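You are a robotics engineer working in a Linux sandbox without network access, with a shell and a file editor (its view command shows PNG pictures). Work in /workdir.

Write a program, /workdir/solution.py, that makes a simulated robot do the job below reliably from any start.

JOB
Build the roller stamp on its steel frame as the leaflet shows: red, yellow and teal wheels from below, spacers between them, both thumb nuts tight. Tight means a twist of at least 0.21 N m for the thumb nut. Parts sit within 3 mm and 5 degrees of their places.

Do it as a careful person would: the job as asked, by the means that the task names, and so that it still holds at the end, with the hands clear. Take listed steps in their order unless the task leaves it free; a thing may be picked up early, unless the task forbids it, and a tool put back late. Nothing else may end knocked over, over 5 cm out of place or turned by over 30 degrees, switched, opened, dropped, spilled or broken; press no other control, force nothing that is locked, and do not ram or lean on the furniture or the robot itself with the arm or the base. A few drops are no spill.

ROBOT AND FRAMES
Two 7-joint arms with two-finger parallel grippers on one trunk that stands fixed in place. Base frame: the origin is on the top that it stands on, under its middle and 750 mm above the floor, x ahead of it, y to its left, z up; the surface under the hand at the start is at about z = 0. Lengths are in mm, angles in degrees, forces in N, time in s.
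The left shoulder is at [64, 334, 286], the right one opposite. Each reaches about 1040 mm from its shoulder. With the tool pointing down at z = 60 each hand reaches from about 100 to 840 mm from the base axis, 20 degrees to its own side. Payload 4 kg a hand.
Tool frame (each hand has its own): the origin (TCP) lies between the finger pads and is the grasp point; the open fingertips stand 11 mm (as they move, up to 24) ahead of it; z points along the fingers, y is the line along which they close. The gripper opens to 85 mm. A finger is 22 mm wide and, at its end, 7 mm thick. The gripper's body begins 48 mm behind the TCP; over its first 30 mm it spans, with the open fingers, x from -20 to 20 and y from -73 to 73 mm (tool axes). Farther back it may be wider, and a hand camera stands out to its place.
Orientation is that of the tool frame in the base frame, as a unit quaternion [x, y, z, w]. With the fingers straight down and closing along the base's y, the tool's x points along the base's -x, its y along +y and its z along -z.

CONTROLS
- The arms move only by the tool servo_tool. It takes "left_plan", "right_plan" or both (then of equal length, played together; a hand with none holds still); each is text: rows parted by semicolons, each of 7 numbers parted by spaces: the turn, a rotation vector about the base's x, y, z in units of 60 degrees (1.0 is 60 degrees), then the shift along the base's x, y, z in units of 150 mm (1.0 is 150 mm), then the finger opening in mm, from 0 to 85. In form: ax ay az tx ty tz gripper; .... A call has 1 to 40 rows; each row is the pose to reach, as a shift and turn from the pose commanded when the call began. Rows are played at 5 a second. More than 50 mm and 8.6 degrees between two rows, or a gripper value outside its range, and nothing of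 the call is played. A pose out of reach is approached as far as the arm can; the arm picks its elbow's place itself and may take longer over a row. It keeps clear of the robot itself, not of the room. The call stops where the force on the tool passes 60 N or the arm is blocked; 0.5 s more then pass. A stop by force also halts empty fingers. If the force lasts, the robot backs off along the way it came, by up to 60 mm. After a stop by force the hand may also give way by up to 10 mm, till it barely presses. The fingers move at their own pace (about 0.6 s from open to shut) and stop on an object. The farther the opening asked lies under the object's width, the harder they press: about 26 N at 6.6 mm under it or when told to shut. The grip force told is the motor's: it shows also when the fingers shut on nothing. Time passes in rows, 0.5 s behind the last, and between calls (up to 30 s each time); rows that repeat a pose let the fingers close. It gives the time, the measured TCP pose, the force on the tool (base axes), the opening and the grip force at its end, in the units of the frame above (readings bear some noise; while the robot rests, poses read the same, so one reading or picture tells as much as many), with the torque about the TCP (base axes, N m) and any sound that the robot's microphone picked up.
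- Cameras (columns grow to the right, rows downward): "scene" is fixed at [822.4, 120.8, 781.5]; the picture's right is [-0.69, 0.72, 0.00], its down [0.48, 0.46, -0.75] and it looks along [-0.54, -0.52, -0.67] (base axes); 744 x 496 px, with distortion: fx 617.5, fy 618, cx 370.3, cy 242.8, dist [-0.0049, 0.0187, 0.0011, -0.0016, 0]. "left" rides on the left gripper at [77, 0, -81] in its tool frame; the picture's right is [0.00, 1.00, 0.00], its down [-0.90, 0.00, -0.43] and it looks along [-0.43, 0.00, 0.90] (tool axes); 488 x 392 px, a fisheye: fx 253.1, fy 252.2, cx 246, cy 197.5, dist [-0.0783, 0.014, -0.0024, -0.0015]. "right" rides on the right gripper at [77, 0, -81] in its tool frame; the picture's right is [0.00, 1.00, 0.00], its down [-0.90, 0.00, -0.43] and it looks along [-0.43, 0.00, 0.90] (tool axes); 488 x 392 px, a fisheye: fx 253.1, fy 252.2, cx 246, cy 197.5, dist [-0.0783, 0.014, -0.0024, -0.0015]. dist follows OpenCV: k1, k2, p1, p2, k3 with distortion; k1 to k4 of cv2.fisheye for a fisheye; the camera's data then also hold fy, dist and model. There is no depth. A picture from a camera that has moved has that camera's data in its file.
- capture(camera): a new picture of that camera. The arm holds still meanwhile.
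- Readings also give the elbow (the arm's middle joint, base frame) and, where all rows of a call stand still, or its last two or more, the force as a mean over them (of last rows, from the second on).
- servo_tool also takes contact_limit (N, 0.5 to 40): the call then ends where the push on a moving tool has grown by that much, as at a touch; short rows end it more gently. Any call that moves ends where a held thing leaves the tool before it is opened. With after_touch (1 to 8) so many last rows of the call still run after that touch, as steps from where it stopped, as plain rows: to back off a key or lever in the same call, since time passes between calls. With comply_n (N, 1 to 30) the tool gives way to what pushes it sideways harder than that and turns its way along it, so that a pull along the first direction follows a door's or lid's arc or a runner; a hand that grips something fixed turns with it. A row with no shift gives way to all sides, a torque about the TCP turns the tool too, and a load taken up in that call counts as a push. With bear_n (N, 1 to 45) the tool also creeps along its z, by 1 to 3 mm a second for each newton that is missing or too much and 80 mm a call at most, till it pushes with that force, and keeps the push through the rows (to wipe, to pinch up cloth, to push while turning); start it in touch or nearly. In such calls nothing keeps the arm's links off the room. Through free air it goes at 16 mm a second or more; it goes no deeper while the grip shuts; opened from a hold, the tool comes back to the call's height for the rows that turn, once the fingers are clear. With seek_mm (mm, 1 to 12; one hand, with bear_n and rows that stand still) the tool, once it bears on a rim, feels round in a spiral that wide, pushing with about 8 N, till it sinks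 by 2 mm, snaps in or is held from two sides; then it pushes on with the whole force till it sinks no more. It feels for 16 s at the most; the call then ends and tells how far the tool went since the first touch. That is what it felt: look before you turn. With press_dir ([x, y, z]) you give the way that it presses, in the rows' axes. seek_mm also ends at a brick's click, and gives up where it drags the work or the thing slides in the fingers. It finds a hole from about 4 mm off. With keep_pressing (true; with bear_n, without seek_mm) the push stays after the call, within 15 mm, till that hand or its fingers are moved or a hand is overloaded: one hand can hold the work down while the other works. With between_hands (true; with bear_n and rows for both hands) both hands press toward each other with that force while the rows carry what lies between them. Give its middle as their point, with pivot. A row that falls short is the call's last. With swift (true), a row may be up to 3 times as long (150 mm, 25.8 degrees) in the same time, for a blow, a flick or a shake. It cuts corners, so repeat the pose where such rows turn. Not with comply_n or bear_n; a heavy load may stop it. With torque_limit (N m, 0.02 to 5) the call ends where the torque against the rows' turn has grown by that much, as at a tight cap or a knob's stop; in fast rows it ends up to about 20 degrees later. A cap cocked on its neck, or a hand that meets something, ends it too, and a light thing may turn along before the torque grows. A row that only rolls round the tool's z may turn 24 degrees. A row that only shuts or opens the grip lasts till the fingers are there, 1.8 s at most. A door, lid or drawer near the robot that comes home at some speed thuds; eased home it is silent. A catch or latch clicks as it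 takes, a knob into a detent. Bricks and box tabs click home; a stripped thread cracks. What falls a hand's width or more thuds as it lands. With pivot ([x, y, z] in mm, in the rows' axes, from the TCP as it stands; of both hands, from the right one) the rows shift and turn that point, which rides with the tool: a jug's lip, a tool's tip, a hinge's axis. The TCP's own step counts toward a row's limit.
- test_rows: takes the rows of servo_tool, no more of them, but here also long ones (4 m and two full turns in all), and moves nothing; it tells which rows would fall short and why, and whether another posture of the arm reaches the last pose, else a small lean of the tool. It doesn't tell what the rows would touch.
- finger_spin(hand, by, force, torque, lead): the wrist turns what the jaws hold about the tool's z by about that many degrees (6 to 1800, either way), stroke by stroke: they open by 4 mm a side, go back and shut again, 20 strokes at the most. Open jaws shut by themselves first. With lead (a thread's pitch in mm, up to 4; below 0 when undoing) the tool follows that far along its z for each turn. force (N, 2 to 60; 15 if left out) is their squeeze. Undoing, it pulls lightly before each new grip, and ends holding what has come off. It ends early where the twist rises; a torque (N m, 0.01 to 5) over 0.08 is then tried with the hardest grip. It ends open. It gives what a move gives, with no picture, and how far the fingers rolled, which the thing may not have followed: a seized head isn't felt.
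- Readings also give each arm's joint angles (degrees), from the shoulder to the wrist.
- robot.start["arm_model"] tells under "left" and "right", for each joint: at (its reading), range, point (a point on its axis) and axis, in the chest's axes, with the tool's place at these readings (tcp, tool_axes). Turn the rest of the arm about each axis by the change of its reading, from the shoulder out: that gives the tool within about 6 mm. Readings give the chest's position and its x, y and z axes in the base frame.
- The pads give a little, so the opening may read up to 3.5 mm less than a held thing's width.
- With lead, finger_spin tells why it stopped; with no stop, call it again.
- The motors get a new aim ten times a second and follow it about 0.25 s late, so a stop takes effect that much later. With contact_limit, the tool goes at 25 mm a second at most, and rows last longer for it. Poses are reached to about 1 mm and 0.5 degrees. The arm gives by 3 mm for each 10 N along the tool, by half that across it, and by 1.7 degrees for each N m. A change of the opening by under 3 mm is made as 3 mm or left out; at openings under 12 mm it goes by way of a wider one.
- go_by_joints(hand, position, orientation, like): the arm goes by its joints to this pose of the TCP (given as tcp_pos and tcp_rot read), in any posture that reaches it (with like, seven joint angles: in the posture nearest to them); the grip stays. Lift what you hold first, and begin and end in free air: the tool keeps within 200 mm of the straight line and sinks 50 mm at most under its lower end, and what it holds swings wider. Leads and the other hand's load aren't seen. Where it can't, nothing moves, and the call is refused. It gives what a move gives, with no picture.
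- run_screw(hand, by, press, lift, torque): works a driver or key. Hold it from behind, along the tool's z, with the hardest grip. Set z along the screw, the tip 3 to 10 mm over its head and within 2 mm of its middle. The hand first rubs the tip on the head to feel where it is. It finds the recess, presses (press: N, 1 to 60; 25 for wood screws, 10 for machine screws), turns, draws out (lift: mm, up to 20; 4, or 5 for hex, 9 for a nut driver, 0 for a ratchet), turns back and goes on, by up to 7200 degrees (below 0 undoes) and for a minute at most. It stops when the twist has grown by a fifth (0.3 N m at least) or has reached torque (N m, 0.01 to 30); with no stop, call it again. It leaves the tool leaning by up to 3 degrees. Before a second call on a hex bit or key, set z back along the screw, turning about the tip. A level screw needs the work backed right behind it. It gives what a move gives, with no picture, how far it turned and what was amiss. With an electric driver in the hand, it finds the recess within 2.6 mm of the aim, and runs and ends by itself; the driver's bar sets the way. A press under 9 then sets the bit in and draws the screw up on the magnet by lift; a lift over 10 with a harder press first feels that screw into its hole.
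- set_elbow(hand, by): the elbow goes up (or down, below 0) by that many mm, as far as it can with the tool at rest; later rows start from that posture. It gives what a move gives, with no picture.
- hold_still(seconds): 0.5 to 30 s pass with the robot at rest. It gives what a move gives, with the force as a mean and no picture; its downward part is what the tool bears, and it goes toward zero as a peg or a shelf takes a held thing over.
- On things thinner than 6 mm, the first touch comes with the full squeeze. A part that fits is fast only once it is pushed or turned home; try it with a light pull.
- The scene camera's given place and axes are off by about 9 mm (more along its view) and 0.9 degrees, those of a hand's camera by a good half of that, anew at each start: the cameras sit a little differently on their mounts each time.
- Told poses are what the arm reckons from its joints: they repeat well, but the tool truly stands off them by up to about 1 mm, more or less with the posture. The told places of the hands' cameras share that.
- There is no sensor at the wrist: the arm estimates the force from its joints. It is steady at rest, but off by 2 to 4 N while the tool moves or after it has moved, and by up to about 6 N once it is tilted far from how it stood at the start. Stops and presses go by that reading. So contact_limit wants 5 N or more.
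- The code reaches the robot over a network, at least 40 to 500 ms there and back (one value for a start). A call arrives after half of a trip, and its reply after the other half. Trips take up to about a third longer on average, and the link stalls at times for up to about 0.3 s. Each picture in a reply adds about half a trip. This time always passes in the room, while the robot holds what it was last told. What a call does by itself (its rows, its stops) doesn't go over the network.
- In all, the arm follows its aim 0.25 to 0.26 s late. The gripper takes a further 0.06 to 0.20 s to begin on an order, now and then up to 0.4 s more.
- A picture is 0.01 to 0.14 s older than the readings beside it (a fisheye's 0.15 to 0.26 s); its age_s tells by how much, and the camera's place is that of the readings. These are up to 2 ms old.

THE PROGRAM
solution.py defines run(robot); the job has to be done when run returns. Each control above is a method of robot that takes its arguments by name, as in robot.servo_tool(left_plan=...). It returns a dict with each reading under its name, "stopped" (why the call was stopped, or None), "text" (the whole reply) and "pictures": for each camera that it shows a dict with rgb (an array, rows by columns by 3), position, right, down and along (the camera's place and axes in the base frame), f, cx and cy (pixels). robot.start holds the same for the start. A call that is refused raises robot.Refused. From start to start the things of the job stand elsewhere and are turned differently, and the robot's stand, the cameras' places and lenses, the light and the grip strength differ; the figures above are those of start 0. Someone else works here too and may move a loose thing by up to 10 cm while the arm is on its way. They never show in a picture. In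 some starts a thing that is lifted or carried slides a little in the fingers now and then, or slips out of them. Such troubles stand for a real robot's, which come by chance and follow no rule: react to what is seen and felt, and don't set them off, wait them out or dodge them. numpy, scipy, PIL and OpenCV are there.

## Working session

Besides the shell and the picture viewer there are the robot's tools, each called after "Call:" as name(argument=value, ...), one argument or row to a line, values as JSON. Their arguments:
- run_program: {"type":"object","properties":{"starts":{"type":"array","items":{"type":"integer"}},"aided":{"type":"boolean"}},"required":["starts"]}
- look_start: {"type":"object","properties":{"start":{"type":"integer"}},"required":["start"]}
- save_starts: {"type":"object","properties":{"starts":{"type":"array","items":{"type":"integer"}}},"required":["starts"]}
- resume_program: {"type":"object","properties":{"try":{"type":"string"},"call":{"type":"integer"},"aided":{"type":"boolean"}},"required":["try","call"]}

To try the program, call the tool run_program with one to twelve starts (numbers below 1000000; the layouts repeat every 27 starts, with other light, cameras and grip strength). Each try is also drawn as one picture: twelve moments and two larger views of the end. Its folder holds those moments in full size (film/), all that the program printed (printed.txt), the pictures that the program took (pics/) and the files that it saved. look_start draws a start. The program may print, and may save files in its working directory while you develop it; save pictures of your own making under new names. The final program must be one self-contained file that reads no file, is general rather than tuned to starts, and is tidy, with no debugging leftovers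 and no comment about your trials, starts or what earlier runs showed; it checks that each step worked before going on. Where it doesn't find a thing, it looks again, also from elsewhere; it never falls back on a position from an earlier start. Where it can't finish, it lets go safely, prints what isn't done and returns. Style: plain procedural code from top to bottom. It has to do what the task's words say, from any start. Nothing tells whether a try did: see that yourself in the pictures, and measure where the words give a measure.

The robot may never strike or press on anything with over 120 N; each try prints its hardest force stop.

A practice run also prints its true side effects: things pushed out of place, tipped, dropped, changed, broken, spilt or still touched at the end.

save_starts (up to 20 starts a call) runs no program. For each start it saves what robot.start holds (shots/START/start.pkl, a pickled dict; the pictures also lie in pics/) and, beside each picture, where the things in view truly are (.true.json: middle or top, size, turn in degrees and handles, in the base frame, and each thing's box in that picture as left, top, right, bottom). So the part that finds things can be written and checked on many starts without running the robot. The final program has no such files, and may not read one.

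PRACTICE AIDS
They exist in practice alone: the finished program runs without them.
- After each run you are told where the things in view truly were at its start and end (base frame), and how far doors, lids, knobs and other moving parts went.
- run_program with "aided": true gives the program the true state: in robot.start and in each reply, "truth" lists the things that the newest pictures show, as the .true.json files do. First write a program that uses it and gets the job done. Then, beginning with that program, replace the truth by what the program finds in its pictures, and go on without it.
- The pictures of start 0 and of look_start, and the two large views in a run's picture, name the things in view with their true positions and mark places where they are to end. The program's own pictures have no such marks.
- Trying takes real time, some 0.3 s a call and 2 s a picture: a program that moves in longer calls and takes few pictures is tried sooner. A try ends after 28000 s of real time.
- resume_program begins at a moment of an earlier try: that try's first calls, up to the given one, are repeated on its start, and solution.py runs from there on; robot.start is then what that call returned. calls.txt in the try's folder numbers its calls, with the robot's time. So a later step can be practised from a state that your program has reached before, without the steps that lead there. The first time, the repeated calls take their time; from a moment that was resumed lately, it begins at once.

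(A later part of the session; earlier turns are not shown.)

Call:
run_program(
  starts=[108,109,110,111,112,113,114,115,116,117,118,119],
)

```text
start 108: the program ran to its end; ended at 1162 s after 556 calls; force stops 0; side effects: none; picture: runs/038_start108/film.png
truly, at the start (base frame, mm): roller frame middle [168.0, -327.0, 39.0], turned 84.0 degrees; red pattern wheel middle [224.0, -563.0, 14.0], turned -7.0 degrees; yellow pattern wheel middle [150.0, -674.0, 14.0], turned 68.0 degrees; teal pattern wheel middle [238.0, -662.0, 14.0], turned 18.0 degrees; spacer middle [327.0, -669.0, 13.0], turned -82.0 degrees; spacer middle [319.0, -607.0, 13.0], turned -82.0 degrees; ink roller middle [329.0, -562.0, 35.0], turned 26.0 degrees; roller handle middle [257.0, -232.0, 27.0], turned -97.0 degrees; cheek plate middle [145.0, -95.0, 20.0], turned 92.0 degrees; thumb nut middle [315.0, -128.0, 15.0], turned -88.0 degrees; thumb nut middle [318.0, -30.0, 15.0], turned 2.0 degrees; wheel board middle [231.0, -613.0, 4.0], turned 98.0 degrees; blue pattern wheel middle [137.0, -575.0, 14.0], turned 18.0 degrees; handle board middle [225.0, -91.0, 9.0], turned 92.0 degrees
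truly, at the end (base frame, mm): roller frame middle [326.0, -342.0, 39.0], turned 79.0 degrees; red pattern wheel middle [316.0, -395.0, 11.0], turned 58.0 degrees; yellow pattern wheel middle [316.0, -394.0, 32.0], turned 116.0 degrees; teal pattern wheel middle [315.0, -395.0, 53.0], turned -161.0 degrees; ink roller middle [323.0, -355.0, 32.0], turned 148.0 degrees; roller handle middle [340.0, -262.0, 32.0], turned 80.0 degrees; cheek plate middle [326.0, -341.0, 62.0], turned 79.0 degrees; thumb nut middle [336.0, -285.0, 73.0], turned -101.0 degrees; thumb nut middle [316.0, -395.0, 72.0], turned -28.0 degrees; wheel board middle [231.0, -613.0, 4.0], turned 98.0 degrees; blue pattern wheel middle [137.0, -575.0, 14.0], turned 18.0 degrees; leaflet middle [-63.0, -690.0, 133.0], turned 84.0 degrees; napkin middle [159.0, 188.0, 20.0], its own corners [[187.0, 268.0, 0.0], [286.0, 162.0, 0.0], [122.0, 57.0, 0.0], [19.0, 144.0, 0.0]], 36% lying open
The roller stamp is built and both thumb nuts are tight.

start 109: the program ran to its end; ended at 1058 s after 509 calls; force stops 0; side effects: none; picture: runs/038_start109/film.png
truly, at the start (base frame, mm): roller frame middle [207.0, -381.0, 39.0], turned 96.0 degrees; red pattern wheel middle [222.0, -547.0, 14.0], turned -8.0 degrees; yellow pattern wheel middle [108.0, -639.0, 14.0], turned 47.0 degrees; teal pattern wheel middle [194.0, -658.0, 14.0], turned -3.0 degrees; spacer middle [260.0, -704.0, 13.0], turned -42.0 degrees; spacer middle [290.0, -635.0, 13.0], turned -103.0 degrees; ink roller middle [305.0, -569.0, 35.0], turned -103.0 degrees; roller handle middle [187.0, -134.0, 35.0], turned -97.0 degrees; cheek plate middle [121.0, -86.0, 20.0], turned 87.0 degrees; thumb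 nut middle [289.0, -119.0, 15.0], turned -105.0 degrees; thumb nut middle [290.0, -54.0, 15.0], turned -93.0 degrees; leaflet middle [-87.0, -656.0, 133.0], turned 85.0 degrees; blue pattern wheel middle [130.0, -542.0, 14.0], turned -3.0 degrees; wheel board middle [205.0, -610.0, 4.0], turned 77.0 degrees; handle board middle [201.0, -90.0, 9.0], turned 87.0 degrees
truly, at the end (base frame, mm): roller frame middle [321.0, -340.0, 39.0], turned 91.0 degrees; red pattern wheel middle [322.0, -394.0, 11.0], turned 22.0 degrees; yellow pattern wheel middle [323.0, -394.0, 32.0], turned -13.0 degrees; teal pattern wheel middle [322.0, -394.0, 53.0], turned 91.0 degrees; ink roller middle [321.0, -353.0, 32.0], turned 77.0 degrees; roller handle middle [320.0, -260.0, 32.0], turned 91.0 degrees; cheek plate middle [321.0, -341.0, 62.0], turned 91.0 degrees; thumb nut middle [321.0, -282.0, 73.0], turned 158.0 degrees; thumb nut middle [322.0, -394.0, 72.0], turned 139.0 degrees; wheel board middle [205.0, -610.0, 4.0], turned 77.0 degrees; blue pattern wheel middle [130.0, -542.0, 14.0], turned -3.0 degrees; leaflet middle [-87.0, -656.0, 133.0], turned 85.0 degrees; napkin middle [159.0, 188.0, 20.0], its own corners [[187.0, 268.0, 0.0], [286.0, 162.0, 0.0], [122.0, 57.0, 0.0], [19.0, 144.0, 0.0]], 36% lying open
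The roller stamp is built and both thumb nuts are tight.

start 110: the program ran to its end; ended at 1120 s after 527 calls; force stops 0; side effects: none; picture: runs/038_start110/film.png
truly, at the start (base frame, mm): roller frame middle [228.0, -360.0, 39.0], turned 101.0 degrees; red pattern wheel middle [199.0, -607.0, 14.0], turned -142.0 degrees; yellow pattern wheel middle [133.0, -704.0, 14.0], turned 68.0 degrees; teal pattern wheel middle [220.0, -692.0, 14.0], turned 18.0 degrees; spacer middle [297.0, -678.0, 13.0], turned -113.0 degrees; spacer middle [301.0, -636.0, 13.0], turned -82.0 degrees; ink roller middle [291.0, -568.0, 35.0], turned -82.0 degrees; roller handle middle [94.0, -189.0, 27.0], turned 95.0 degrees; cheek plate middle [142.0, -88.0, 20.0], turned 88.0 degrees; thumb nut middle [290.0, -129.0, 15.0], turned 72.0 degrees; thumb nut middle [311.0, -52.0, 15.0], turned -92.0 degrees; wheel board middle [213.0, -642.0, 4.0], turned 98.0 degrees; blue pattern wheel middle [119.0, -605.0, 14.0], turned 18.0 degrees; leaflet middle [-125.0, -606.0, 133.0], turned 98.0 degrees; handle board middle [222.0, -90.0, 9.0], turned 88.0 degrees
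truly, at the end (base frame, mm): roller frame middle [326.0, -341.0, 39.0], turned 91.0 degrees; red pattern wheel middle [327.0, -395.0, 11.0], turned 8.0 degrees; yellow pattern wheel middle [327.0, -395.0, 32.0], turned 127.0 degrees; teal pattern wheel middle [327.0, -395.0, 53.0], turned 91.0 degrees; roller handle middle [324.0, -259.0, 32.0], turned 91.0 degrees; cheek plate middle [326.0, -341.0, 62.0], turned 91.0 degrees; thumb nut middle [325.0, -283.0, 73.0], turned -27.0 degrees; thumb nut middle [327.0, -395.0, 72.0], turned -47.0 degrees; wheel board middle [213.0, -642.0, 4.0], turned 98.0 degrees; blue pattern wheel middle [119.0, -605.0, 14.0], turned 18.0 degrees; napkin middle [159.0, 188.0, 20.0], its own corners [[187.0, 268.0, 0.0], [286.0, 162.0, 0.0], [122.0, 57.0, 0.0], [19.0, 144.0, 0.0]], 36% lying open; leaflet middle [-125.0, -606.0, 133.0], turned 98.0 degrees
The roller stamp is built and both thumb nuts are tight.

start 111: the program ran to its end; ended at 1302 s after 511 calls; force stops 0; side effects: none; picture: runs/038_start111/film.png
truly, at the start (base frame, mm): roller frame middle [223.0, -334.0, 39.0], turned 114.0 degrees; red pattern wheel middle [216.0, -521.0, 14.0], turned -9.0 degrees; yellow pattern wheel middle [127.0, -627.0, 14.0], turned -3.0 degrees; teal pattern wheel middle [227.0, -640.0, 14.0], turned 11.0 degrees; spacer middle [315.0, -630.0, 13.0], turned -84.0 degrees; spacer middle [309.0, -568.0, 13.0], turned -84.0 degrees; ink roller middle [303.0, -501.0, 35.0], turned -84.0 degrees; roller handle middle [241.0, -164.0, 35.0], turned 78.0 degrees; cheek plate middle [149.0, -107.0, 20.0], turned 87.0 degrees; thumb nut middle [315.0, -155.0, 15.0], turned -93.0 degrees; thumb nut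 middle [318.0, -75.0, 15.0], turned -93.0 degrees; wheel board middle [221.0, -571.0, 4.0], turned 96.0 degrees; blue pattern wheel middle [129.0, -530.0, 14.0], turned 16.0 degrees; handle board middle [229.0, -110.0, 9.0], turned 87.0 degrees
truly, at the end (base frame, mm): roller frame middle [324.0, -341.0, 39.0], turned 90.0 degrees; red pattern wheel middle [324.0, -395.0, 11.0], turned 36.0 degrees; yellow pattern wheel middle [324.0, -395.0, 32.0], turned 86.0 degrees; teal pattern wheel middle [323.0, -395.0, 53.0], turned 87.0 degrees; ink roller middle [323.0, -354.0, 32.0], turned 156.0 degrees; roller handle middle [323.0, -261.0, 32.0], turned 90.0 degrees; cheek plate middle [323.0, -342.0, 62.0], turned 90.0 degrees; thumb nut middle [324.0, -283.0, 73.0], turned 163.0 degrees; thumb nut middle [324.0, -395.0, 72.0], turned -97.0 degrees; wheel board middle [221.0, -571.0, 4.0], turned 96.0 degrees; blue pattern wheel middle [129.0, -530.0, 14.0], turned 16.0 degrees; napkin middle [159.0, 188.0, 20.0], its own corners [[187.0, 268.0, 0.0], [286.0, 162.0, 0.0], [122.0, 57.0, 0.0], [19.0, 144.0, 0.0]], 36% lying open; leaflet middle [-142.0, -627.0, 133.0], turned 80.0 degrees
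The roller stamp is built and both thumb nuts are tight.

start 112: the program ran to its end; ended at 1172 s after 570 calls; force stops 0; side effects: none; picture: runs/038_start112/film.png
truly, at the start (base frame, mm): roller frame middle [160.0, -346.0, 39.0], turned 87.0 degrees; red pattern wheel middle [229.0, -588.0, 14.0], turned 1.0 degrees; yellow pattern wheel middle [164.0, -690.0, 14.0], turned 123.0 degrees; teal pattern wheel middle [257.0, -684.0, 14.0], turned 26.0 degrees; spacer middle [338.0, -661.0, 13.0], turned 75.0 degrees; spacer middle [329.0, -618.0, 13.0], turned -74.0 degrees; ink roller middle [317.0, -563.0, 35.0], turned 141.0 degrees; roller handle middle [260.0, -118.0, 35.0], turned 74.0 degrees; cheek plate middle [179.0, -94.0, 20.0], turned 74.0 degrees; thumb nut middle [329.0, -179.0, 15.0], turned -106.0 degrees; thumb nut middle [351.0, -102.0, 15.0], turned -106.0 degrees; wheel board middle [243.0, -636.0, 4.0], turned 106.0 degrees; blue pattern wheel middle [144.0, -613.0, 14.0], turned 26.0 degrees; handle board middle [255.0, -116.0, 9.0], turned 74.0 degrees; leaflet middle [-127.0, -693.0, 133.0], turned 98.0 degrees; napkin middle [159.0, 188.0, 20.0], its own corners [[187.0, 268.0, 0.0], [286.0, 162.0, 0.0], [122.0, 57.0, 0.0], [19.0, 144.0, 0.0]], 36% lying open
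truly, at the end (base frame, mm): roller frame middle [322.0, -371.0, 39.0], turned 88.0 degrees; red pattern wheel middle [322.0, -425.0, 11.0], turned 150.0 degrees; yellow pattern wheel middle [321.0, -425.0, 32.0], turned -118.0 degrees; teal pattern wheel middle [321.0, -425.0, 53.0], turned 103.0 degrees; ink roller middle [322.0, -385.0, 32.0], turned 123.0 degrees; roller handle middle [323.0, -291.0, 32.0], turned 90.0 degrees; cheek plate middle [322.0, -371.0, 62.0], turned 89.0 degrees; thumb nut middle [324.0, -313.0, 73.0], turned 5.0 degrees; thumb nut middle [321.0, -425.0, 72.0], turned -13.0 degrees; ink dauber middle [367.0, 430.0, 26.0], turned -90.0 degrees; square printing block middle [300.0, 425.0, 23.0], turned -86.0 degrees; wheel board middle [243.0, -636.0, 4.0], turned 106.0 degrees; violet fabric ink bottle middle [230.0, 428.0, 31.0], turned 80.0 degrees; blue pattern wheel middle [144.0, -613.0, 14.0], turned 26.0 degrees; round printing block middle [160.0, 430.0, 23.0], turned -90.0 degrees; green fabric ink bottle middle [92.0, 425.0, 31.0], turned 80.0 degrees
The roller stamp is built and both thumb nuts are tight.

start 113: the program ran to its end; ended at 1570 s after 683 calls; force stops 0; side effects: none; picture: runs/038_start113/film.png
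truly, at the start (base frame, mm): roller frame middle [180.0, -341.0, 39.0], turned 59.0 degrees; red pattern wheel middle [258.0, -515.0, 14.0], turned 157.0 degrees; yellow pattern wheel middle [156.0, -602.0, 14.0], turned 57.0 degrees; teal pattern wheel middle [244.0, -606.0, 14.0], turned 7.0 degrees; spacer middle [331.0, -629.0, 13.0], turned -93.0 degrees; spacer middle [347.0, -573.0, 13.0], turned -157.0 degrees; ink roller middle [342.0, -524.0, 35.0], turned 170.0 degrees; roller handle middle [337.0, -209.0, 27.0], turned -1.0 degrees; cheek plate middle [185.0, -77.0, 20.0], turned 92.0 degrees; thumb nut middle [354.0, -112.0, 15.0], turned -88.0 degrees; thumb nut middle [362.0, -25.0, 15.0], turned -84.0 degrees; leaflet middle [-70.0, -671.0, 133.0], turned 83.0 degrees; wheel board middle [246.0, -556.0, 4.0], turned 87.0 degrees; blue pattern wheel middle [161.0, -502.0, 14.0], turned 7.0 degrees; handle board middle [265.0, -75.0, 9.0], turned 92.0 degrees
truly, at the end (base frame, mm): roller frame middle [325.0, -341.0, 39.0], turned 89.0 degrees; red pattern wheel middle [324.0, -396.0, 11.0], turned 65.0 degrees; yellow pattern wheel middle [324.0, -395.0, 32.0], turned 177.0 degrees; teal pattern wheel middle [324.0, -396.0, 53.0], turned 126.0 degrees; ink roller middle [325.0, -355.0, 32.0], turned -40.0 degrees; roller handle middle [326.0, -261.0, 32.0], turned 89.0 degrees; cheek plate middle [324.0, -342.0, 62.0], turned 89.0 degrees; thumb nut middle [326.0, -283.0, 73.0], turned -124.0 degrees; thumb nut middle [324.0, -395.0, 72.0], turned -43.0 degrees; wheel board middle [246.0, -556.0, 4.0], turned 87.0 degrees; blue pattern wheel middle [161.0, -502.0, 14.0], turned 7.0 degrees; leaflet middle [-70.0, -671.0, 133.0], turned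 83.0 degrees; napkin middle [159.0, 188.0, 20.0], its own corners [[187.0, 268.0, 0.0], [286.0, 162.0, 0.0], [122.0, 57.0, 0.0], [19.0, 144.0, 0.0]], 36% lying open
The roller stamp is built and both thumb nuts are tight.

start 114: the program ran to its end; ended at 1431 s after 566 calls; force stops 0; side effects: none; picture: runs/038_start114/film.png
truly, at the start (base frame, mm): roller frame middle [180.0, -350.0, 39.0], turned 70.0 degrees; red pattern wheel middle [246.0, -533.0, 14.0], turned 0.0 degrees; yellow pattern wheel middle [186.0, -652.0, 14.0], turned 75.0 degrees; teal pattern wheel middle [271.0, -630.0, 14.0], turned 25.0 degrees; spacer middle [361.0, -625.0, 13.0], turned -75.0 degrees; spacer middle [331.0, -574.0, 13.0], turned -102.0 degrees; ink roller middle [328.0, -499.0, 35.0], turned -75.0 degrees; roller handle middle [253.0, -212.0, 27.0], turned -6.0 degrees; cheek plate middle [159.0, -76.0, 20.0], turned 88.0 degrees; thumb nut middle [309.0, -111.0, 15.0], turned -91.0 degrees; thumb nut middle [328.0, -41.0, 15.0], turned -92.0 degrees; wheel board middle [258.0, -581.0, 4.0], turned 105.0 degrees; blue pattern wheel middle [160.0, -555.0, 14.0], turned 25.0 degrees; handle board middle [239.0, -78.0, 9.0], turned 88.0 degrees; leaflet middle [-154.0, -609.0, 133.0], turned 88.0 degrees; napkin middle [159.0, 188.0, 20.0], its own corners [[187.0, 268.0, 0.0], [286.0, 162.0, 0.0], [122.0, 57.0, 0.0], [19.0, 144.0, 0.0]], 36% lying open
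truly, at the end (base frame, mm): roller frame middle [325.0, -344.0, 39.0], turned 89.0 degrees; red pattern wheel middle [324.0, -399.0, 11.0], turned 90.0 degrees; yellow pattern wheel middle [323.0, -398.0, 32.0], turned 164.0 degrees; teal pattern wheel middle [323.0, -398.0, 53.0], turned -81.0 degrees; ink roller middle [325.0, -358.0, 32.0], turned 72.0 degrees; roller handle middle [325.0, -263.0, 32.0], turned 90.0 degrees; cheek plate middle [325.0, -345.0, 62.0], turned 89.0 degrees; thumb nut middle [326.0, -287.0, 73.0], turned -119.0 degrees; thumb nut middle [324.0, -399.0, 72.0], turned -180.0 degrees; ink dauber middle [367.0, 430.0, 26.0], turned -90.0 degrees; square printing block middle [300.0, 425.0, 23.0], turned -86.0 degrees; violet fabric ink bottle middle [230.0, 428.0, 31.0], turned 80.0 degrees; wheel board middle [258.0, -581.0, 4.0], turned 105.0 degrees; blue pattern wheel middle [160.0, -555.0, 14.0], turned 25.0 degrees; napkin middle [159.0, 188.0, 20.0], its own corners [[187.0, 268.0, 0.0], [286.0, 162.0, 0.0], [122.0, 57.0, 0.0], [19.0, 144.0, 0.0]], 36% lying open
The roller stamp is built and both thumb nuts are tight.

start 115: the program ran to its end; ended at 1241 s after 540 calls; force stops 0; side effects: none; picture: runs/038_start115/film.png
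truly, at the start (base frame, mm): roller frame middle [177.0, -355.0, 39.0], turned 109.0 degrees; red pattern wheel middle [220.0, -510.0, 14.0], turned -15.0 degrees; yellow pattern wheel middle [119.0, -622.0, 14.0], turned -162.0 degrees; teal pattern wheel middle [208.0, -605.0, 14.0], turned 159.0 degrees; spacer middle [309.0, -627.0, 13.0], turned -90.0 degrees; spacer middle [308.0, -565.0, 13.0], turned -90.0 degrees; ink roller middle [308.0, -497.0, 35.0], turned -90.0 degrees; roller handle middle [361.0, -200.0, 27.0], turned -97.0 degrees; cheek plate middle [142.0, -90.0, 20.0], turned 84.0 degrees; thumb nut middle [305.0, -137.0, 15.0], turned 4.0 degrees; thumb nut middle [313.0, -67.0, 15.0], turned -96.0 degrees; wheel board middle [220.0, -560.0, 4.0], turned 90.0 degrees; blue pattern wheel middle [132.0, -510.0, 14.0], turned 10.0 degrees; handle board middle [222.0, -98.0, 9.0], turned 84.0 degrees
truly, at the end (base frame, mm): roller frame middle [322.0, -345.0, 39.0], turned 90.0 degrees; red pattern wheel middle [321.0, -399.0, 11.0], turned -60.0 degrees; yellow pattern wheel middle [322.0, -399.0, 32.0], turned -43.0 degrees; teal pattern wheel middle [322.0, -399.0, 53.0], turned -82.0 degrees; ink roller middle [322.0, -358.0, 32.0], turned 152.0 degrees; roller handle middle [323.0, -264.0, 32.0], turned 89.0 degrees; cheek plate middle [322.0, -345.0, 62.0], turned 90.0 degrees; thumb nut middle [322.0, -287.0, 73.0], turned 46.0 degrees; thumb nut middle [322.0, -399.0, 72.0], turned -106.0 degrees; ink dauber middle [367.0, 430.0, 26.0], turned -90.0 degrees; square printing block middle [300.0, 425.0, 23.0], turned -86.0 degrees; wheel board middle [220.0, -560.0, 4.0], turned 90.0 degrees; blue pattern wheel middle [132.0,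 -510.0, 14.0], turned 10.0 degrees; napkin middle [159.0, 188.0, 20.0], its own corners [[187.0, 268.0, 0.0], [286.0, 162.0, 0.0], [122.0, 57.0, 0.0], [19.0, 144.0, 0.0]], 36% lying open; leaflet middle [-119.0, -580.0, 133.0], turned 87.0 degrees
The roller stamp is built and both thumb nuts are tight.

start 116: the program ran to its end; ended at 1264 s after 571 calls; force stops 0; side effects: none; picture: runs/038_start116/film.png
truly, at the start (base frame, mm): roller frame middle [195.0, -349.0, 39.0], turned 87.0 degrees; red pattern wheel middle [238.0, -550.0, 14.0], turned -6.0 degrees; yellow pattern wheel middle [166.0, -663.0, 14.0], turned 69.0 degrees; teal pattern wheel middle [253.0, -649.0, 14.0], turned 19.0 degrees; spacer middle [343.0, -653.0, 13.0], turned -81.0 degrees; spacer middle [333.0, -592.0, 13.0], turned -81.0 degrees; ink roller middle [316.0, -539.0, 35.0], turned 130.0 degrees; roller handle middle [81.0, -186.0, 14.0], turned -98.0 degrees; cheek plate middle [181.0, -81.0, 20.0], turned 84.0 degrees; thumb nut middle [335.0, -129.0, 15.0], turned -117.0 degrees; thumb nut middle [352.0, -59.0, 15.0], turned -96.0 degrees; blue pattern wheel middle [151.0, -564.0, 14.0], turned 19.0 degrees; wheel board middle [246.0, -600.0, 4.0], turned 99.0 degrees; leaflet middle [-136.0, -622.0, 133.0], turned 80.0 degrees; handle board middle [260.0, -89.0, 9.0], turned 84.0 degrees
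truly, at the end (base frame, mm): roller frame middle [324.0, -342.0, 39.0], turned 90.0 degrees; red pattern wheel middle [324.0, -395.0, 11.0], turned 41.0 degrees; yellow pattern wheel middle [324.0, -395.0, 32.0], turned 152.0 degrees; teal pattern wheel middle [324.0, -395.0, 53.0], turned 64.0 degrees; ink roller middle [324.0, -354.0, 32.0], turned -80.0 degrees; roller handle middle [323.0, -260.0, 32.0], turned 90.0 degrees; cheek plate middle [323.0, -342.0, 62.0], turned 89.0 degrees; thumb nut middle [324.0, -284.0, 73.0], turned 141.0 degrees; thumb nut middle [324.0, -396.0, 72.0], turned -69.0 degrees; wheel board middle [246.0, -600.0, 4.0], turned 99.0 degrees; blue pattern wheel middle [151.0, -564.0, 14.0], turned 19.0 degrees; napkin middle [159.0, 188.0, 20.0], its own corners [[187.0, 268.0, 0.0], [286.0, 162.0, 0.0], [122.0, 57.0, 0.0], [19.0, 144.0, 0.0]], 36% lying open; leaflet middle [-136.0, -622.0, 133.0], turned 80.0 degrees
The roller stamp is built and both thumb nuts are tight.

start 117: the program ran to its end; ended at 1184 s after 497 calls; force stops 0; side effects: none; picture: runs/038_start117/film.png
truly, at the start (base frame, mm): roller frame middle [179.0, -354.0, 39.0], turned 107.0 degrees; red pattern wheel middle [255.0, -575.0, 14.0], turned -38.0 degrees; yellow pattern wheel middle [134.0, -632.0, 14.0], turned 37.0 degrees; teal pattern wheel middle [215.0, -667.0, 14.0], turned -13.0 degrees; spacer middle [289.0, -718.0, 13.0], turned -113.0 degrees; spacer middle [313.0, -661.0, 13.0], turned -113.0 degrees; ink roller middle [340.0, -598.0, 35.0], turned -113.0 degrees; roller handle middle [261.0, -156.0, 35.0], turned -87.0 degrees; cheek plate middle [182.0, -88.0, 20.0], turned 79.0 degrees; thumb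 nut middle [339.0, -160.0, 15.0], turned -101.0 degrees; thumb nut middle [368.0, -94.0, 15.0], turned -19.0 degrees; leaflet middle [-68.0, -624.0, 133.0], turned 88.0 degrees; blue pattern wheel middle [174.0, -540.0, 14.0], turned -13.0 degrees; wheel board middle [235.0, -621.0, 4.0], turned 67.0 degrees; handle board middle [260.0, -103.0, 9.0], turned 79.0 degrees
truly, at the end (base frame, mm): roller frame middle [319.0, -349.0, 39.0], turned 80.0 degrees; red pattern wheel middle [310.0, -402.0, 11.0], turned 43.0 degrees; yellow pattern wheel middle [310.0, -402.0, 32.0], turned 11.0 degrees; teal pattern wheel middle [310.0, -402.0, 53.0], turned 36.0 degrees; roller handle middle [334.0, -269.0, 32.0], turned 80.0 degrees; cheek plate middle [319.0, -350.0, 62.0], turned 80.0 degrees; thumb nut middle [330.0, -292.0, 73.0], turned -176.0 degrees; thumb nut middle [310.0, -402.0, 72.0], turned -10.0 degrees; wheel board middle [235.0, -621.0, 4.0], turned 67.0 degrees; blue pattern wheel middle [174.0, -540.0, 14.0], turned -13.0 degrees; leaflet middle [-68.0, -624.0, 133.0], turned 88.0 degrees; napkin middle [159.0, 188.0, 20.0], its own corners [[187.0, 268.0, 0.0], [286.0, 162.0, 0.0], [122.0, 57.0, 0.0], [19.0, 144.0, 0.0]], 36% lying open
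The roller stamp is built and both thumb nuts are tight.

start 118: the program ran to its end; ended at 1269 s after 519 calls; force stops 0; side effects: none; picture: runs/038_start118/film.png
truly, at the start (base frame, mm): roller frame middle [216.0, -358.0, 39.0], turned 79.0 degrees; red pattern wheel middle [292.0, -513.0, 14.0], turned -48.0 degrees; yellow pattern wheel middle [190.0, -620.0, 14.0], turned 62.0 degrees; teal pattern wheel middle [278.0, -617.0, 14.0], turned 12.0 degrees; spacer middle [366.0, -631.0, 13.0], turned -88.0 degrees; spacer middle [364.0, -569.0, 13.0], turned -88.0 degrees; ink roller middle [361.0, -501.0, 35.0], turned -88.0 degrees; roller handle middle [235.0, -174.0, 35.0], turned 91.0 degrees; cheek plate middle [174.0, -120.0, 20.0], turned 90.0 degrees; thumb nut middle [361.0, -172.0, 15.0], turned -115.0 degrees; thumb nut middle [349.0, -95.0, 15.0], turned -162.0 degrees; wheel board middle [276.0, -567.0, 4.0], turned 92.0 degrees; blue pattern wheel middle [186.0, -520.0, 14.0], turned 12.0 degrees; handle board middle [254.0, -121.0, 9.0], turned 90.0 degrees
truly, at the end (base frame, mm): roller frame middle [322.0, -363.0, 39.0], turned 89.0 degrees; red pattern wheel middle [321.0, -417.0, 11.0], turned -150.0 degrees; yellow pattern wheel middle [321.0, -417.0, 32.0], turned 136.0 degrees; teal pattern wheel middle [321.0, -417.0, 53.0], turned -125.0 degrees; ink roller middle [322.0, -376.0, 32.0], turned 137.0 degrees; roller handle middle [323.0, -282.0, 32.0], turned 90.0 degrees; cheek plate middle [322.0, -363.0, 62.0], turned 89.0 degrees; thumb nut middle [323.0, -305.0, 73.0], turned -67.0 degrees; thumb nut middle [322.0, -417.0, 72.0], turned -141.0 degrees; ink dauber middle [367.0,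 430.0, 26.0], turned -90.0 degrees; square printing block middle [300.0, 425.0, 23.0], turned -86.0 degrees; violet fabric ink bottle middle [230.0, 428.0, 31.0], turned 80.0 degrees; wheel board middle [276.0, -567.0, 4.0], turned 92.0 degrees; blue pattern wheel middle [186.0, -520.0, 14.0], turned 12.0 degrees; round printing block middle [160.0, 430.0, 23.0], turned -90.0 degrees; leaflet middle [-66.0, -680.0, 133.0], turned 108.0 degrees
The roller stamp is built and both thumb nuts are tight.

start 119: the program ran to its end; ended at 1319 s after 610 calls; force stops 0; side effects: none; picture: runs/038_start119/film.png
truly, at the start (base frame, mm): roller frame middle [187.0, -309.0, 39.0], turned 62.0 degrees; red pattern wheel middle [262.0, -575.0, 14.0], turned -42.0 degrees; yellow pattern wheel middle [137.0, -623.0, 14.0], turned 33.0 degrees; teal pattern wheel middle [216.0, -664.0, 14.0], turned -17.0 degrees; spacer middle [265.0, -730.0, 13.0], turned 170.0 degrees; spacer middle [314.0, -665.0, 13.0], turned -117.0 degrees; ink roller middle [345.0, -605.0, 35.0], turned -117.0 degrees; roller handle middle [304.0, -226.0, 26.0], turned -70.0 degrees; cheek plate middle [182.0, -91.0, 20.0], turned 97.0 degrees; thumb nut middle [353.0, -111.0, 15.0], turned -83.0 degrees; thumb nut middle [344.0, -31.0, 15.0], turned -83.0 degrees; leaflet middle [-136.0, -687.0, 133.0], turned 90.0 degrees; handle board middle [261.0, -81.0, 9.0], turned 97.0 degrees; wheel board middle [239.0, -619.0, 4.0], turned 63.0 degrees; blue pattern wheel middle [183.0, -534.0, 14.0], turned -17.0 degrees
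truly, at the end (base frame, mm): roller frame middle [330.0, -342.0, 39.0], turned 89.0 degrees; red pattern wheel middle [329.0, -396.0, 11.0], turned -134.0 degrees; yellow pattern wheel middle [328.0, -396.0, 32.0], turned 161.0 degrees; teal pattern wheel middle [328.0, -395.0, 53.0], turned 32.0 degrees; ink roller middle [329.0, -356.0, 32.0], turned 92.0 degrees; roller handle middle [330.0, -261.0, 32.0], turned 89.0 degrees; cheek plate middle [330.0, -342.0, 62.0], turned 89.0 degrees; thumb nut middle [331.0, -284.0, 73.0], turned -111.0 degrees; thumb nut middle [328.0, -396.0, 72.0], turned -141.0 degrees; wheel board middle [239.0, -619.0, 4.0], turned 63.0 degrees; blue pattern wheel middle [183.0, -534.0, 14.0], turned -17.0 degrees; napkin middle [159.0, 188.0, 20.0], its own corners [[187.0, 268.0, 0.0], [286.0, 162.0, 0.0], [122.0, 57.0, 0.0], [19.0, 144.0, 0.0]], 36% lying open; leaflet middle [-136.0, -687.0, 133.0], turned 90.0 degrees
The roller stamp is built and both thumb nuts are tight.
```

```bash
cd /workdir; dev/ev $(cd runs; ls -d 038_*); grep -h "finger_spin" runs/038_start108/log.txt | cut -c1-330
```

```text
108 | 23:SURVEY []; 43:put frameL; 202:replan tealR; 278:put handleL; real 1657 cpu 110
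109 | 23:SURVEY []; 44:put frameL; 194:slid tealR -1.8/-0.0/-0°; real 1569 cpu 95
110 | 23:SURVEY []; 39:put frameL; 237:handleR cost6.9; 254:put handleR; 257:slid handleR 2.3/2.5/1°; real 1584 cpu 108
111 | 23:SURVEY []; 42:put frameL; 94:replan spacerR; real 1757 cpu 111
112 | 23:SURVEY []; 42:put frameR(frameR); 70:put frameL(nutR); real 1662 cpu 106
113 | 23:SURVEY []; 41:put handleL; 66:put frameL; 309:slid plateR 0.2/6.8/-2°(nutR); 351:nutL cost10.2; 370:put nutL; 372:slid nutL 1.6/2.6/-3°; 379:nutL cost6.3(nutL); 408:nutL cost12.2; 425:put nutL; 452:put nutL(nutL); 469:tumbled tilt 90.0 q 0.73; 492:slid nutL -1.5/-0.0/0°; real 2060 cpu 351
114 | 23:SURVEY []; 39:put handleL; 64:put frameL; 187:slid spacerR 0.7/-3.9/0°(handleR); 336:slid plateR 0.0/4.2/-3°(nutR); real 1786 cpu 120
115 | 23:SURVEY []; 42:put handleR; 70:put frameL; 290:slid handleR -0.3/7.9/2°; real 1716 cpu 102
116 | 23:SURVEY []; 42:put frameL; 258:put handleL; 285:put handleR; 289:slid handleR -6.1/5.6/2°; 313:slid handleR -0.1/6.4/-2°(plateR); 373:slid plateL -1.4/6.6/4°; real 1729 cpu 126
117 | 23:SURVEY []; 45:put frameL; 47:slid frameL 1.7/3.1/3°; real 1642 cpu 100
118 | 23:SURVEY []; 42:put frameL; 320:!the thumb nut unseen(nutR); real 1741 cpu 110
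119 | 23:SURVEY [](handleL); 73:put handleR; 101:put frameL; 316:put handleL; 361:!the right arm fell short of its aim(handleR); 414:replan plateR; real 1767 cpu 132
 434   654    . finger_spin right {'by': 1800, 'lead': 1.25, 'torque': 0.36} [338.2, -283.9, 95.7] F [1.5, -0.9, -0.5] w 42.1 Q [45, 23, 45, 134, -30, 33, -145]  fingers rolled: 1030.0 | strokes: 6
 448   742    . finger_spin right {'by': 1800, 'lead': 1.25, 'torque': 0.36} [336.9, -284.7, 94.8] F [3.0, -1.8, 1.2] w 42.1 Q [49, 25, 52, 135, -36, 34, -137]  fingers rolled: 1030.0 | strokes: 6
 463   832    . finger_spin right {'by': 400, 'lead': 1.25, 'torque': 0.36} [337.6, -284.3, 92.3] F [2.1, -1.0, 0.5] w 42.1 Q [17, 19, 10, 134, -8, 26, 13] the twist at the wrist rose to the torque asked for fingers rolled: 161.0 | strokes: 3
 477   866    . finger_spin right {'by': 1800, 'lead': 1.25, 'torque': 0.36} [317.3, -395.3, 96.2] F [2.9, -0.6, -0.5] w 43.9 Q [31, 26, 61, 138, -41, 37, -129]  fingers rolled: 1030.0 | strokes: 6
 492   956    . finger_spin right {'by': 1800, 'lead': 1.25, 'torque': 0.36} [316.5, -395.3, 91.6] F [3.6, -2.2, 1.2] w 42.1 Q [30, 27, 61, 138, -43, 36, -127]  fingers rolled: 1030.0 | strokes: 6
 507  1044    . finger_spin right {'by': 400, 'lead': 1.25, 'torque': 0.36} [316.1, -394.3, 91.7] F [3.1, -2.6, -1.1] w 42.1 Q [14, 20, 36, 138, -26, 28, -24] it turns too hard, or the strokes slip, at about 0.30 N m fingers rolled: 157.0 | strokes: 3
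 518  1078    . finger_spin right {'by': 400, 'lead': 1.25, 'torque': 0.31} [316.3, -393.7, 91.7] F [2.2, -0.3, -0.5] w 43.9 Q [-16, 18, -2, 137, 2, 25, 123] the twist at the wrist rose to the torque asked for fingers rolled: 1.0 | strokes: 2
 533  1105    . finger_spin right {'by': 400, 'lead': 1.25, 'torque': 0.31} [336.6, -284.1, 92.6] F [5.3, -0.9, 0.6] w 43.9 Q [0, 20, -12, 134, 10, 27, 120] the twist at the wrist rose to the torque asked for fingers rolled: 1.0 | strokes: 2
 546  1130    . finger_spin right {'by': 400, 'lead': 1.25, 'torque': 0.31} [315.7, -394.1, 92.0] F [1.3, -1.5, 0.4] w 43.9 Q [-18, 18, -4, 136, 4, 26, 121] the twist at the wrist rose to the torque asked for fingers rolled: 2.0 | strokes: 2
```

```bash
cd /workdir; cat parts/4_find.py
```

```text
# ---------------------------------------------------------------- finding parts

FLAT = (9, 9, 0, 0, 0, 9)           # how far a part may be off when it rests flat,
LOOSE = (9, 9, 5, 8, 8, 9)          # when it may lean on something,
UPRIGHT = (0, 0, 5, 0, 0, 0)        # when it is somewhere along its post,
CAUGHT = (9, 9, 5, 0, 8, 9)         # and when it may hang on one post by its end
SURE = 0.4                          # the quality from which a part counts as seen


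def edge_field(views, height, scale, area):
    """The edges' directions on a level plane, as squared complex tangents averaged over the views."""
    xs, ys = (np.arange(low, high, 4 * scale) + 1.5 * scale for low, high in area.T)
    points, total = grid(xs, ys, (height,)), np.zeros((3, 4 * len(xs), 4 * len(ys)), np.float32)
    for view in views:
        eye = camera_of(view)[:3, 3]
        seen = in_sight(view, points) & (unit(eye - points)[:, 2] > 0.5)
        if not seen.any():
            continue
        coarse = np.float32(np.column_stack([pixels_of(view, points), seen])).reshape(len(xs), len(ys), 3)
        fine = cv2.resize(coarse, None, fx=4, fy=4)
        soft = cv2.GaussianBlur(view['image'], (0, 0), 0.3 * scale * view['focal'][0] / (eye[2] - height))
        image, seen, ones = sampled(soft, fine[..., :2]), fine[..., 2] > 0.99, np.ones((1, 3))
        dx, dy = (cv2.Sobel(image, -1, k, 1 - k, ksize=1, scale=0.5) for k in (0, 1))
        xx, xy, yy, light = (cv2.transform(a * b, ones) for a, b in ((dx, dx), (dx, dy), (dy, dy), (image, image)))
        weight = seen / (xx + yy + (0.035 * (np.sqrt(light) + 40)) ** 2)
        total += [weight * (yy - xx), weight * -2 * xy, seen]
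    return total[:2] / (total[2] + 0.3)


def outline_peaks(way, views, floor, area, count):
    """Poses on this floor where the outline of a resting part stands out."""
    points, tangents = way['outline']
    radius = np.abs(points).max()
    scale = max(1.4, radius / 34)
    field, size = edge_field(views, floor + way['face'], scale, area), int(radius / scale) + 2
    yaws = [0] if np.abs(np.mean(points ** 4)) < 1 else np.arange(0, 180, np.degrees(1.6 * scale / radius))
    best, best_yaw = np.zeros(field.shape[1:], np.float32), np.zeros(field.shape[1:])
    for yaw in yaws:
        spin, kernel = np.exp(1j * np.radians(yaw)), np.zeros((2 * size + 1, 2 * size + 1), complex)
        cells = points * spin / scale
        np.add.at(kernel, (np.rint(cells.real).astype(int) + size, np.rint(cells.imag).astype(int) + size),
                  tangents * spin ** 2 / len(points))
        score = sum(cv2.filter2D(plane, -1, part, borderType=cv2.BORDER_CONSTANT)
                    for plane, part in zip(field, (kernel.real, kernel.imag)))
        best_yaw[score > best], best = yaw, np.maximum(best, score)
    peaks = np.argwhere((best > 0.12) & (best == cv2.dilate(best, np.ones((7, 7)))))
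    peaks = sorted(peaks, key=lambda cell: -best[tuple(cell)])[:count]
    return [level(*(area[0] + scale * cell), floor, best_yaw[tuple(cell)] + turn) @ way['pose']
            for cell in peaks for turn in way['turns']]


def covers(board, points, margin=0.0):
    """Which points lie over a board at this pose."""
    return np.all(np.abs(carried(inverse(board), points)[:, :2]) < FORMS['board']['solids'][0]['half'][:2] + margin, 1)


def calibrate(items, views, reaches):
    fit(items, views, FLAT, reaches, mounts_too=True)


def find_boards(views):
    """Finds the two boards as the board-sized patches with the most wood, and sets the cameras' mounts by them."""
    xs, ys = (np.arange(low - 40, high + 40, 4.0) for low, high in BENCH.T)
    points, around = grid(xs, ys, (BOARD_TOP,)), 4 * grid(np.arange(-44, 45), np.arange(-44, 45), (0,))
    wood, count = np.zeros((2, len(xs), len(ys)))
    for view in views:
        seen = in_sight(view, points).reshape(wood.shape)
        colours = sampled(view['image'], pixels_of(view, points).reshape(*wood.shape, 2)).reshape(-1, 3)
        wood += seen * (has_colour(colours, WOOD).reshape(wood.shape) - 0.4)
        count += seen
    wood = np.where(binary_fill_holes(wood > 0), 0.6, wood / (count + 0.1))
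    mounts, boards = dict(MOUNTS), []
    for _ in range(2):
        options, trials = [], []
        for yaw in range(0, 180, 2):
            kernel = covers(level(0, 0, 0, yaw), around).reshape(89, 89)
            score = cv2.filter2D(wood, -1, kernel / kernel.sum(), borderType=cv2.BORDER_CONSTANT)
            options.append((score.max(), yaw, score.argmax()))
        crosswise = [option for option in options if 50 < abs(option[1] - max(options)[1]) < 130]
        for _, yaw, cell in (max(options), max(crosswise)):
            trials.append({'kind': 'board', 'pose': level(*points[cell, :2], BOARD_TOP / 2, yaw)})
            calibrate(trials[-1:], views, (14, 12, 9, 7, 5, 3, 2))
            MOUNTS.update(mounts)
        boards.append(max(trials, key=lambda board: board['match']))
        wood[covers(boards[-1]['pose'], points).reshape(wood.shape)] = -1
    calibrate(boards, views, (14, 12, 9, 7, 5, 5, 3, 3, 2, 2))
    BOARDS[:] = [board for board in boards if board['match'] > 0.3]


def floors_at(kind, pose=None):
    """The heights on which a part may rest, anywhere or at this pose."""
    near, inside = (pose is None or any(covers(board['pose'], pose[None, :3, 3], margin)[0] for board in BOARDS)
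                    for margin in (25, -12))
    on_board = [BOARD_TOP, RAIL_TOP] if kind == 'cheek plate' else [BOARD_TOP]
    return [0.0] * (pose is None or not inside) + on_board * bool(near)


def solids_near(item, skipped=()):
    return solids_of(*[thing for thing in neighbours(item, skipped)
                       if (item['kind'], thing['kind']) != ('cheek plate', 'rails')])


def overlaps(item, skipped=()):
    """Whether a part reaches into another thing, so that it can't be where it seems to be."""
    bulky = [solid for solid in solids_near(item, skipped) if solid['half'][0] > 4]
    return clearance(carried(item['pose'], form_of(item)['core']), bulky) < -0.5


def laid_flat(item, skipped=()):
    """The part resting flat on a floor near its pose, or None if it can't."""
    pose = item['pose']
    for way in form_of(item)['rests']:
        up = pose[:3, :3] @ way['pose'][2, :3]
        turn = turn_onto(up * np.sign(up[2]), UP)
        rise = min((floor + way['pose'][2, 3] - pose[2, 3] for floor in floors_at(item['kind'], pose)), key=abs)
        lying = dict(item, flat=True, pose=raised(turned(pose, turn), rise))
        if np.linalg.norm(turn) < 20 and abs(rise) < 9 and not overlaps(lying, (item, *skipped)):
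            return lying
    return None


def propped(item, skipped=()):
    """Whether there is something that the part could lean on: a board's edge or another thing."""
    skin = skin_at(item)
    return clearance(skin, solids_near(item, skipped)) < 4 \
        or any(0 < covers(board['pose'], skin, 1).mean() < 1 for board in BOARDS)


def rate(item, views, skipped=()):
    evidence = np.interp(item['shown'], (0, 40, 300), (0, 1, 1.2))
    item['quality'] = item['match'] * evidence * min(1, 0.2 + likeness(item, views, skipped))
    return item


def fitted(item, views, give, reaches, skipped=(), axes=np.eye(3)):
    """A copy of the item that is fitted to the views and rated."""
    trial, skipped = dict(item), (item, *skipped)
    fit([trial], views, give, reaches, axes, skipped)
    return rate(trial, views, skipped)


def best_of(items):
    return max(items, key=lambda item: item['quality'], default=None)


def known(kind):
    return [thing for thing in THINGS if thing['kind'] == kind]


def seat_of(step):
    return known('frame')[0]['pose'] @ pose_of((step[1], 0, step[2]))


def step_due(kind):
    """The next step to be done, if it takes a part of this kind and the frame is known."""
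    return next((step for step in STEPS[len(BUILT):][:1] if step[0] == kind and known('frame')), None)


def on_post(step, views, skipped=()):
    """The most likely place of a step's part along its post."""
    poses = [raised(seat_of(step), rise) for rise in np.arange(0, step[3] - step[2] + 12, 4)]
    trials = [fitted({'kind': step[0], 'flat': True, 'pose': pose}, views, UPRIGHT, (3,), skipped) for pose in poses]
    trials = [fitted(trial, views, UPRIGHT, (2.5, 2), skipped) for trial in (trials[0], best_of(trials))]
    give, reaches = (CAUGHT, (3, 2, 1.3)) if step[0] == 'cheek plate' else (FLAT, (2, 1.3))
    best = best_of([fitted(trial, views, give, reaches, skipped, seat_of(step)[:3, :3]) for trial in trials])
    if step[0] == 'thumb nut' and step[2] > NUT_HOME:       # upside down, a nut slides past the thread
        sunk = dict(best, pose=raised(seat_of(step), NUT_HOME - step[2]) @ pose_of(turn=UPSIDE_DOWN))
        return best_of([fitted(sunk, views, FLAT, (2, 1.3), skipped)] + [best] * int(best['pose'][2, 3] > step[2] - 4))
    return best


def refined(item, views, skipped=()):
    """A fitted copy of a resting part: flat, unless it has something to lean on and the views show that it does."""
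    skipped, step = (item, *skipped), step_due(item['kind'])
    if step and apart(item['pose'], seat_of(step)) < 5:
        threaded = on_post(step, views, skipped)
        if threaded['quality'] >= SURE:
            return threaded
    if item['kind'] == 'frame' and BUILT:
        return best_of([fitted(dict(item, flat=True), views, FLAT, (*wide, 5, 4, 3, 2, 1.3), skipped)
                        for wide in ((), (16, 12, 9, 7))])
    give, flipped = LOOSE if len(views) > 1 else FLAT, item['pose'] @ pose_of((0, 0, 5), UPSIDE_DOWN)
    leaning = best_of([fitted(dict(item, flat=False, pose=pose), views, give, (5, 4, 3, 2, 1.3), skipped)
                       for pose in [item['pose']] + [flipped] * (item['kind'] == 'thumb nut' and give is LOOSE)])
    lying = laid_flat(leaning, skipped)
    if lying is None:
        possible = skin_at(leaning)[:, 2].min() > -4 and not overlaps(leaning, skipped)
        return dict(leaning, quality=leaning['quality'] * possible * (1 if propped(leaning, skipped) else 0.7))
    lying = fitted(lying, views, FLAT, (4, 2.5, 1.3), skipped)
    leans = offset_of(lying['pose'], leaning['pose'])[1] > 2.5 and propped(leaning, skipped)
    return leaning if leans and leaning['quality'] > 1.08 * lying['quality'] else lying


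def search(kind, views, area=BENCH, skipped=()):
    """The most likely part of this kind in the views that isn't one of the things known, or None."""
    items, taken = [], solids_of(*[thing for thing in all_but(*skipped) if thing['kind'] != 'rails'])
    for way in FORMS[kind]['rests']:
        for floor in floors_at(kind) if way['outline'] else ():
            for pose in outline_peaks(way, views, floor, area, 12):
                item = {'kind': kind, 'pose': pose}
                if floor in floors_at(kind, pose) and clearance(pose[:3, 3] + np.outer((0, 4), UP), taken) > 0 \
                        and likeness(item, views, skipped) > 0.35:
                    items.append(fitted(item, views, FLAT, (2.5,), skipped))
    items = [refined(item, views, skipped) for item in sorted(items, key=lambda item: -item['quality'])[:4]]
    if step_due(kind):
        items.append(on_post(step_due(kind), views, skipped))
    return best_of(items)


def clue_map(view, shape, blur):
    """For each pixel, whether it has a part's colour and shade, and its edge's direction as a squared tangent."""
    image, bright = view['image'], view['image'].max(2)
    shade = bright / (cv2.medianBlur(np.uint8(bright), min(255, 4 * int(shape['size']) + 1)) + 1.0)
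    colour, wood = (has_colour(image.reshape(-1, 3), hues).reshape(shade.shape) for hues in (shape['colours'][0], WOOD))
    colour = colour * (shade > shape['shade'][0]) * (shade < shape['shade'][1]) * (1 - 0.7 * wood)
    colour = np.maximum(colour, 0.25 * (bright > 230))
    dx, dy = (cv2.Sobel(image, -1, k, 1 - k, ksize=1, scale=0.5) for k in (1, 0))
    weight = view['free'] / (np.sum(dx * dx + dy * dy, 2) + (0.035 * (np.linalg.norm(image, axis=2) + 40)) ** 2)
    clues = np.dstack([colour * view['free'], weight * np.sum(dy * dy - dx * dx, 2), weight * -2 * np.sum(dx * dy, 2)])
    return cv2.GaussianBlur(clues.astype(np.float32), (0, 0), blur)


def rough_scores(places, turns, edges, body, views, maps):
    """How well some edges of a part and points of its body suit the views, for many poses at once."""
    turns = turns.as_matrix().transpose(0, 2, 1)
    points, tangents, *normals = (edges[:, k] @ turns for k in range(4))
    points, body, scores = points + places[:, None], body @ turns + places[:, None], 0
    for view, clues in zip(views, maps):
        sight, pixels = unit(camera_of(view)[:3, 3] - points), pixels_of(view, points)
        shown = np.maximum(*(np.sum(sight * normal, 2) for normal in normals)) > 0.12
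        along = (unit(pixels_of(view, points + tangents) - pixels) @ [1, 1j]) ** 2
        agree = np.real(nearest(clues, pixels)[..., 1:] @ [1, -1j] * along)
        colour = nearest(clues, pixels_of(view, body))[..., 0].mean(1)
        scores += np.sqrt(np.maximum(0.1 + np.sum(agree * shown, 1) / (shown.sum(1) + 3), 0) * (0.05 + colour))
    return scores


def likely_places(shape, views, taken):
    """Free places over the bench that have a part's colour from all sides."""
    places = grid(*(np.arange(low, high, 5.0) for low, high in BENCH.T), np.arange(4, 100, 5))
    votes = np.array([nearest(clue_map(view, shape, 2), pixels_of(view, places))[:, 0] for view in views])
    hinted = np.sum(votes > 0.1, 0) > 1
    seen = np.array([in_sight(view, places[hinted], taken) for view in views])
    share = np.sum(votes[:, hinted] * seen, 0) / (seen.sum(0) + 1) * (seen.sum(0) > 1)
    return places[hinted][share > max(0.65 * share.max(initial=0), 0.05)]


def search_tumbled(kind, views):
    """The most likely part of this kind in any pose, as after a fall: random poses are bred toward the views."""
    shape, random, taken = FORMS[kind], np.random.default_rng(), solids_of(*THINGS)
    edges, body = random.permutation(shape['edges'])[:60], random.permutation(shape['core'])[:40]
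    alike = [{'kind': kind, 'pose': seat_of(step)} for step in BUILT if step[0] == kind and known('frame')]
    views = [masked(view, solids_of(*known(kind), *alike)) for view in views]
    places = likely_places(shape, views, taken)
    if len(places) == 0:
        return None
    places, turns = random.choice(places, 1200), Rotation.from_quat(random.normal(size=(1200, 4)))
    for step in np.geomspace(shape['size'] / 2, 1.2, 16):
        maps, count = [clue_map(view, shape, np.clip(step / 2, 1, 4)) for view in views], len(places)
        parents, wild = np.tile(np.arange(count), 12), random.normal(size=(2, 12 * count, 3)) * step / 2
        wild[:, :count] = 0
        places, turns = places[parents] + wild[0], Rotation.from_rotvec(2 * wild[1] / shape['size']) * turns[parents]
        scores = rough_scores(places, turns, edges, body, views, maps) * (distances(places, taken) > -1)
        best = scores.reshape(12, count).argmax(0) * count + np.arange(count)
        best = best[np.argsort(-scores[best])[:int(0.75 * count)]]
        places, turns = places[best], turns[best]
    items = [{'kind': kind, 'pose': pose_of(*pose)} for pose in zip(places, turns.as_rotvec(degrees=True))]
    return best_of([refined(item, views) for item in items])


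def twin_near(item, like):
    """Of the poses in which the item looks the same, the one that is turned least against a given pose."""
    pose = min((item['pose'] @ twin for twin in form_of(item)['twins']), key=lambda twin: offset_of(twin, like)[1])
    return pose @ level(0, 0, 0, form_of(item)['round'] * (turn_between(pose, like) @ pose[:3, 2]))


def area_around(thing):
    return np.clip(thing['pose'][:2, 3] + [[-170], [170]], BENCH[0] - 30, BENCH[1] + 50)


def follow(thing, views, skipped=()):
    """Looks for a known thing at its place and around it, and tells whether it is there."""
    seen, other = refined(thing, views, skipped), search(thing['kind'], views, area_around(thing), (thing, *skipped))
    if other is not None and other['quality'] > 1.1 * seen['quality']:
        in_doubt = len(views) == 1 and thing['kind'] == 'thumb nut' and apart(other['pose'], seen['pose']) < 6
        seen = seen if in_doubt and seen['quality'] >= SURE else other      # one view can't tell a nut's side
    if seen['quality'] < SURE:
        return False
    thing.update(seen, pose=twin_near(seen, thing['pose']))
    return True


def notice_moves(part, views, skipped=()):
    """Looks whether another thing has been moved near a part, and notes its new place if so."""
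    for thing in neighbours(part, skipped):
        if thing['kind'] in KIT and fitted(thing, views, FLAT, (3, 2), skipped)['quality'] < SURE:
            found = search(thing['kind'], views, area_around(part), (thing, *skipped))
            if found and found['quality'] > 1.5 * SURE and 6 < apart(found['pose'], thing['pose']) < 120:
                thing.update(found)
                return True
    return False


def forget(thing):
    THINGS[:] = all_but(thing)


def missing():
    return list((Counter(KIT) - Counter([step[0] for step in BUILT] + [t['kind'] for t in THINGS])).elements())


def well_shown(thing, views):
    """Whether one of the views has most of the thing in sight, from above."""
    skin = skin_at(thing)
    return any(in_sight(view, skin).mean() > 0.85 and unit(camera_of(view)[:3, 3] - skin.mean(0))[2] > 0.7
               for view in views)


def take_stock(views):
    """Checks the known things that the views show well, and looks for those that are missing."""
    for thing in list(THINGS):
        if thing['kind'] in KIT and well_shown(thing, views) and not follow(thing, views):
            forget(thing)
    for kind in missing():
        item = search(kind, views)
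        if item is None or item['quality'] < 1.3 * SURE:
            item = best_of(filter(None, (item, search_tumbled(kind, views))))
        if item is not None and item['quality'] >= SURE:
            THINGS.append(item)
    for plate in known('cheek plate'):
        if not known('rails') and plate['flat'] and abs(plate['pose'][2, 3] - RAIL_TOP - 3) < 1:
            THINGS.append({'kind': 'rails', 'pose': plate['pose']})
```

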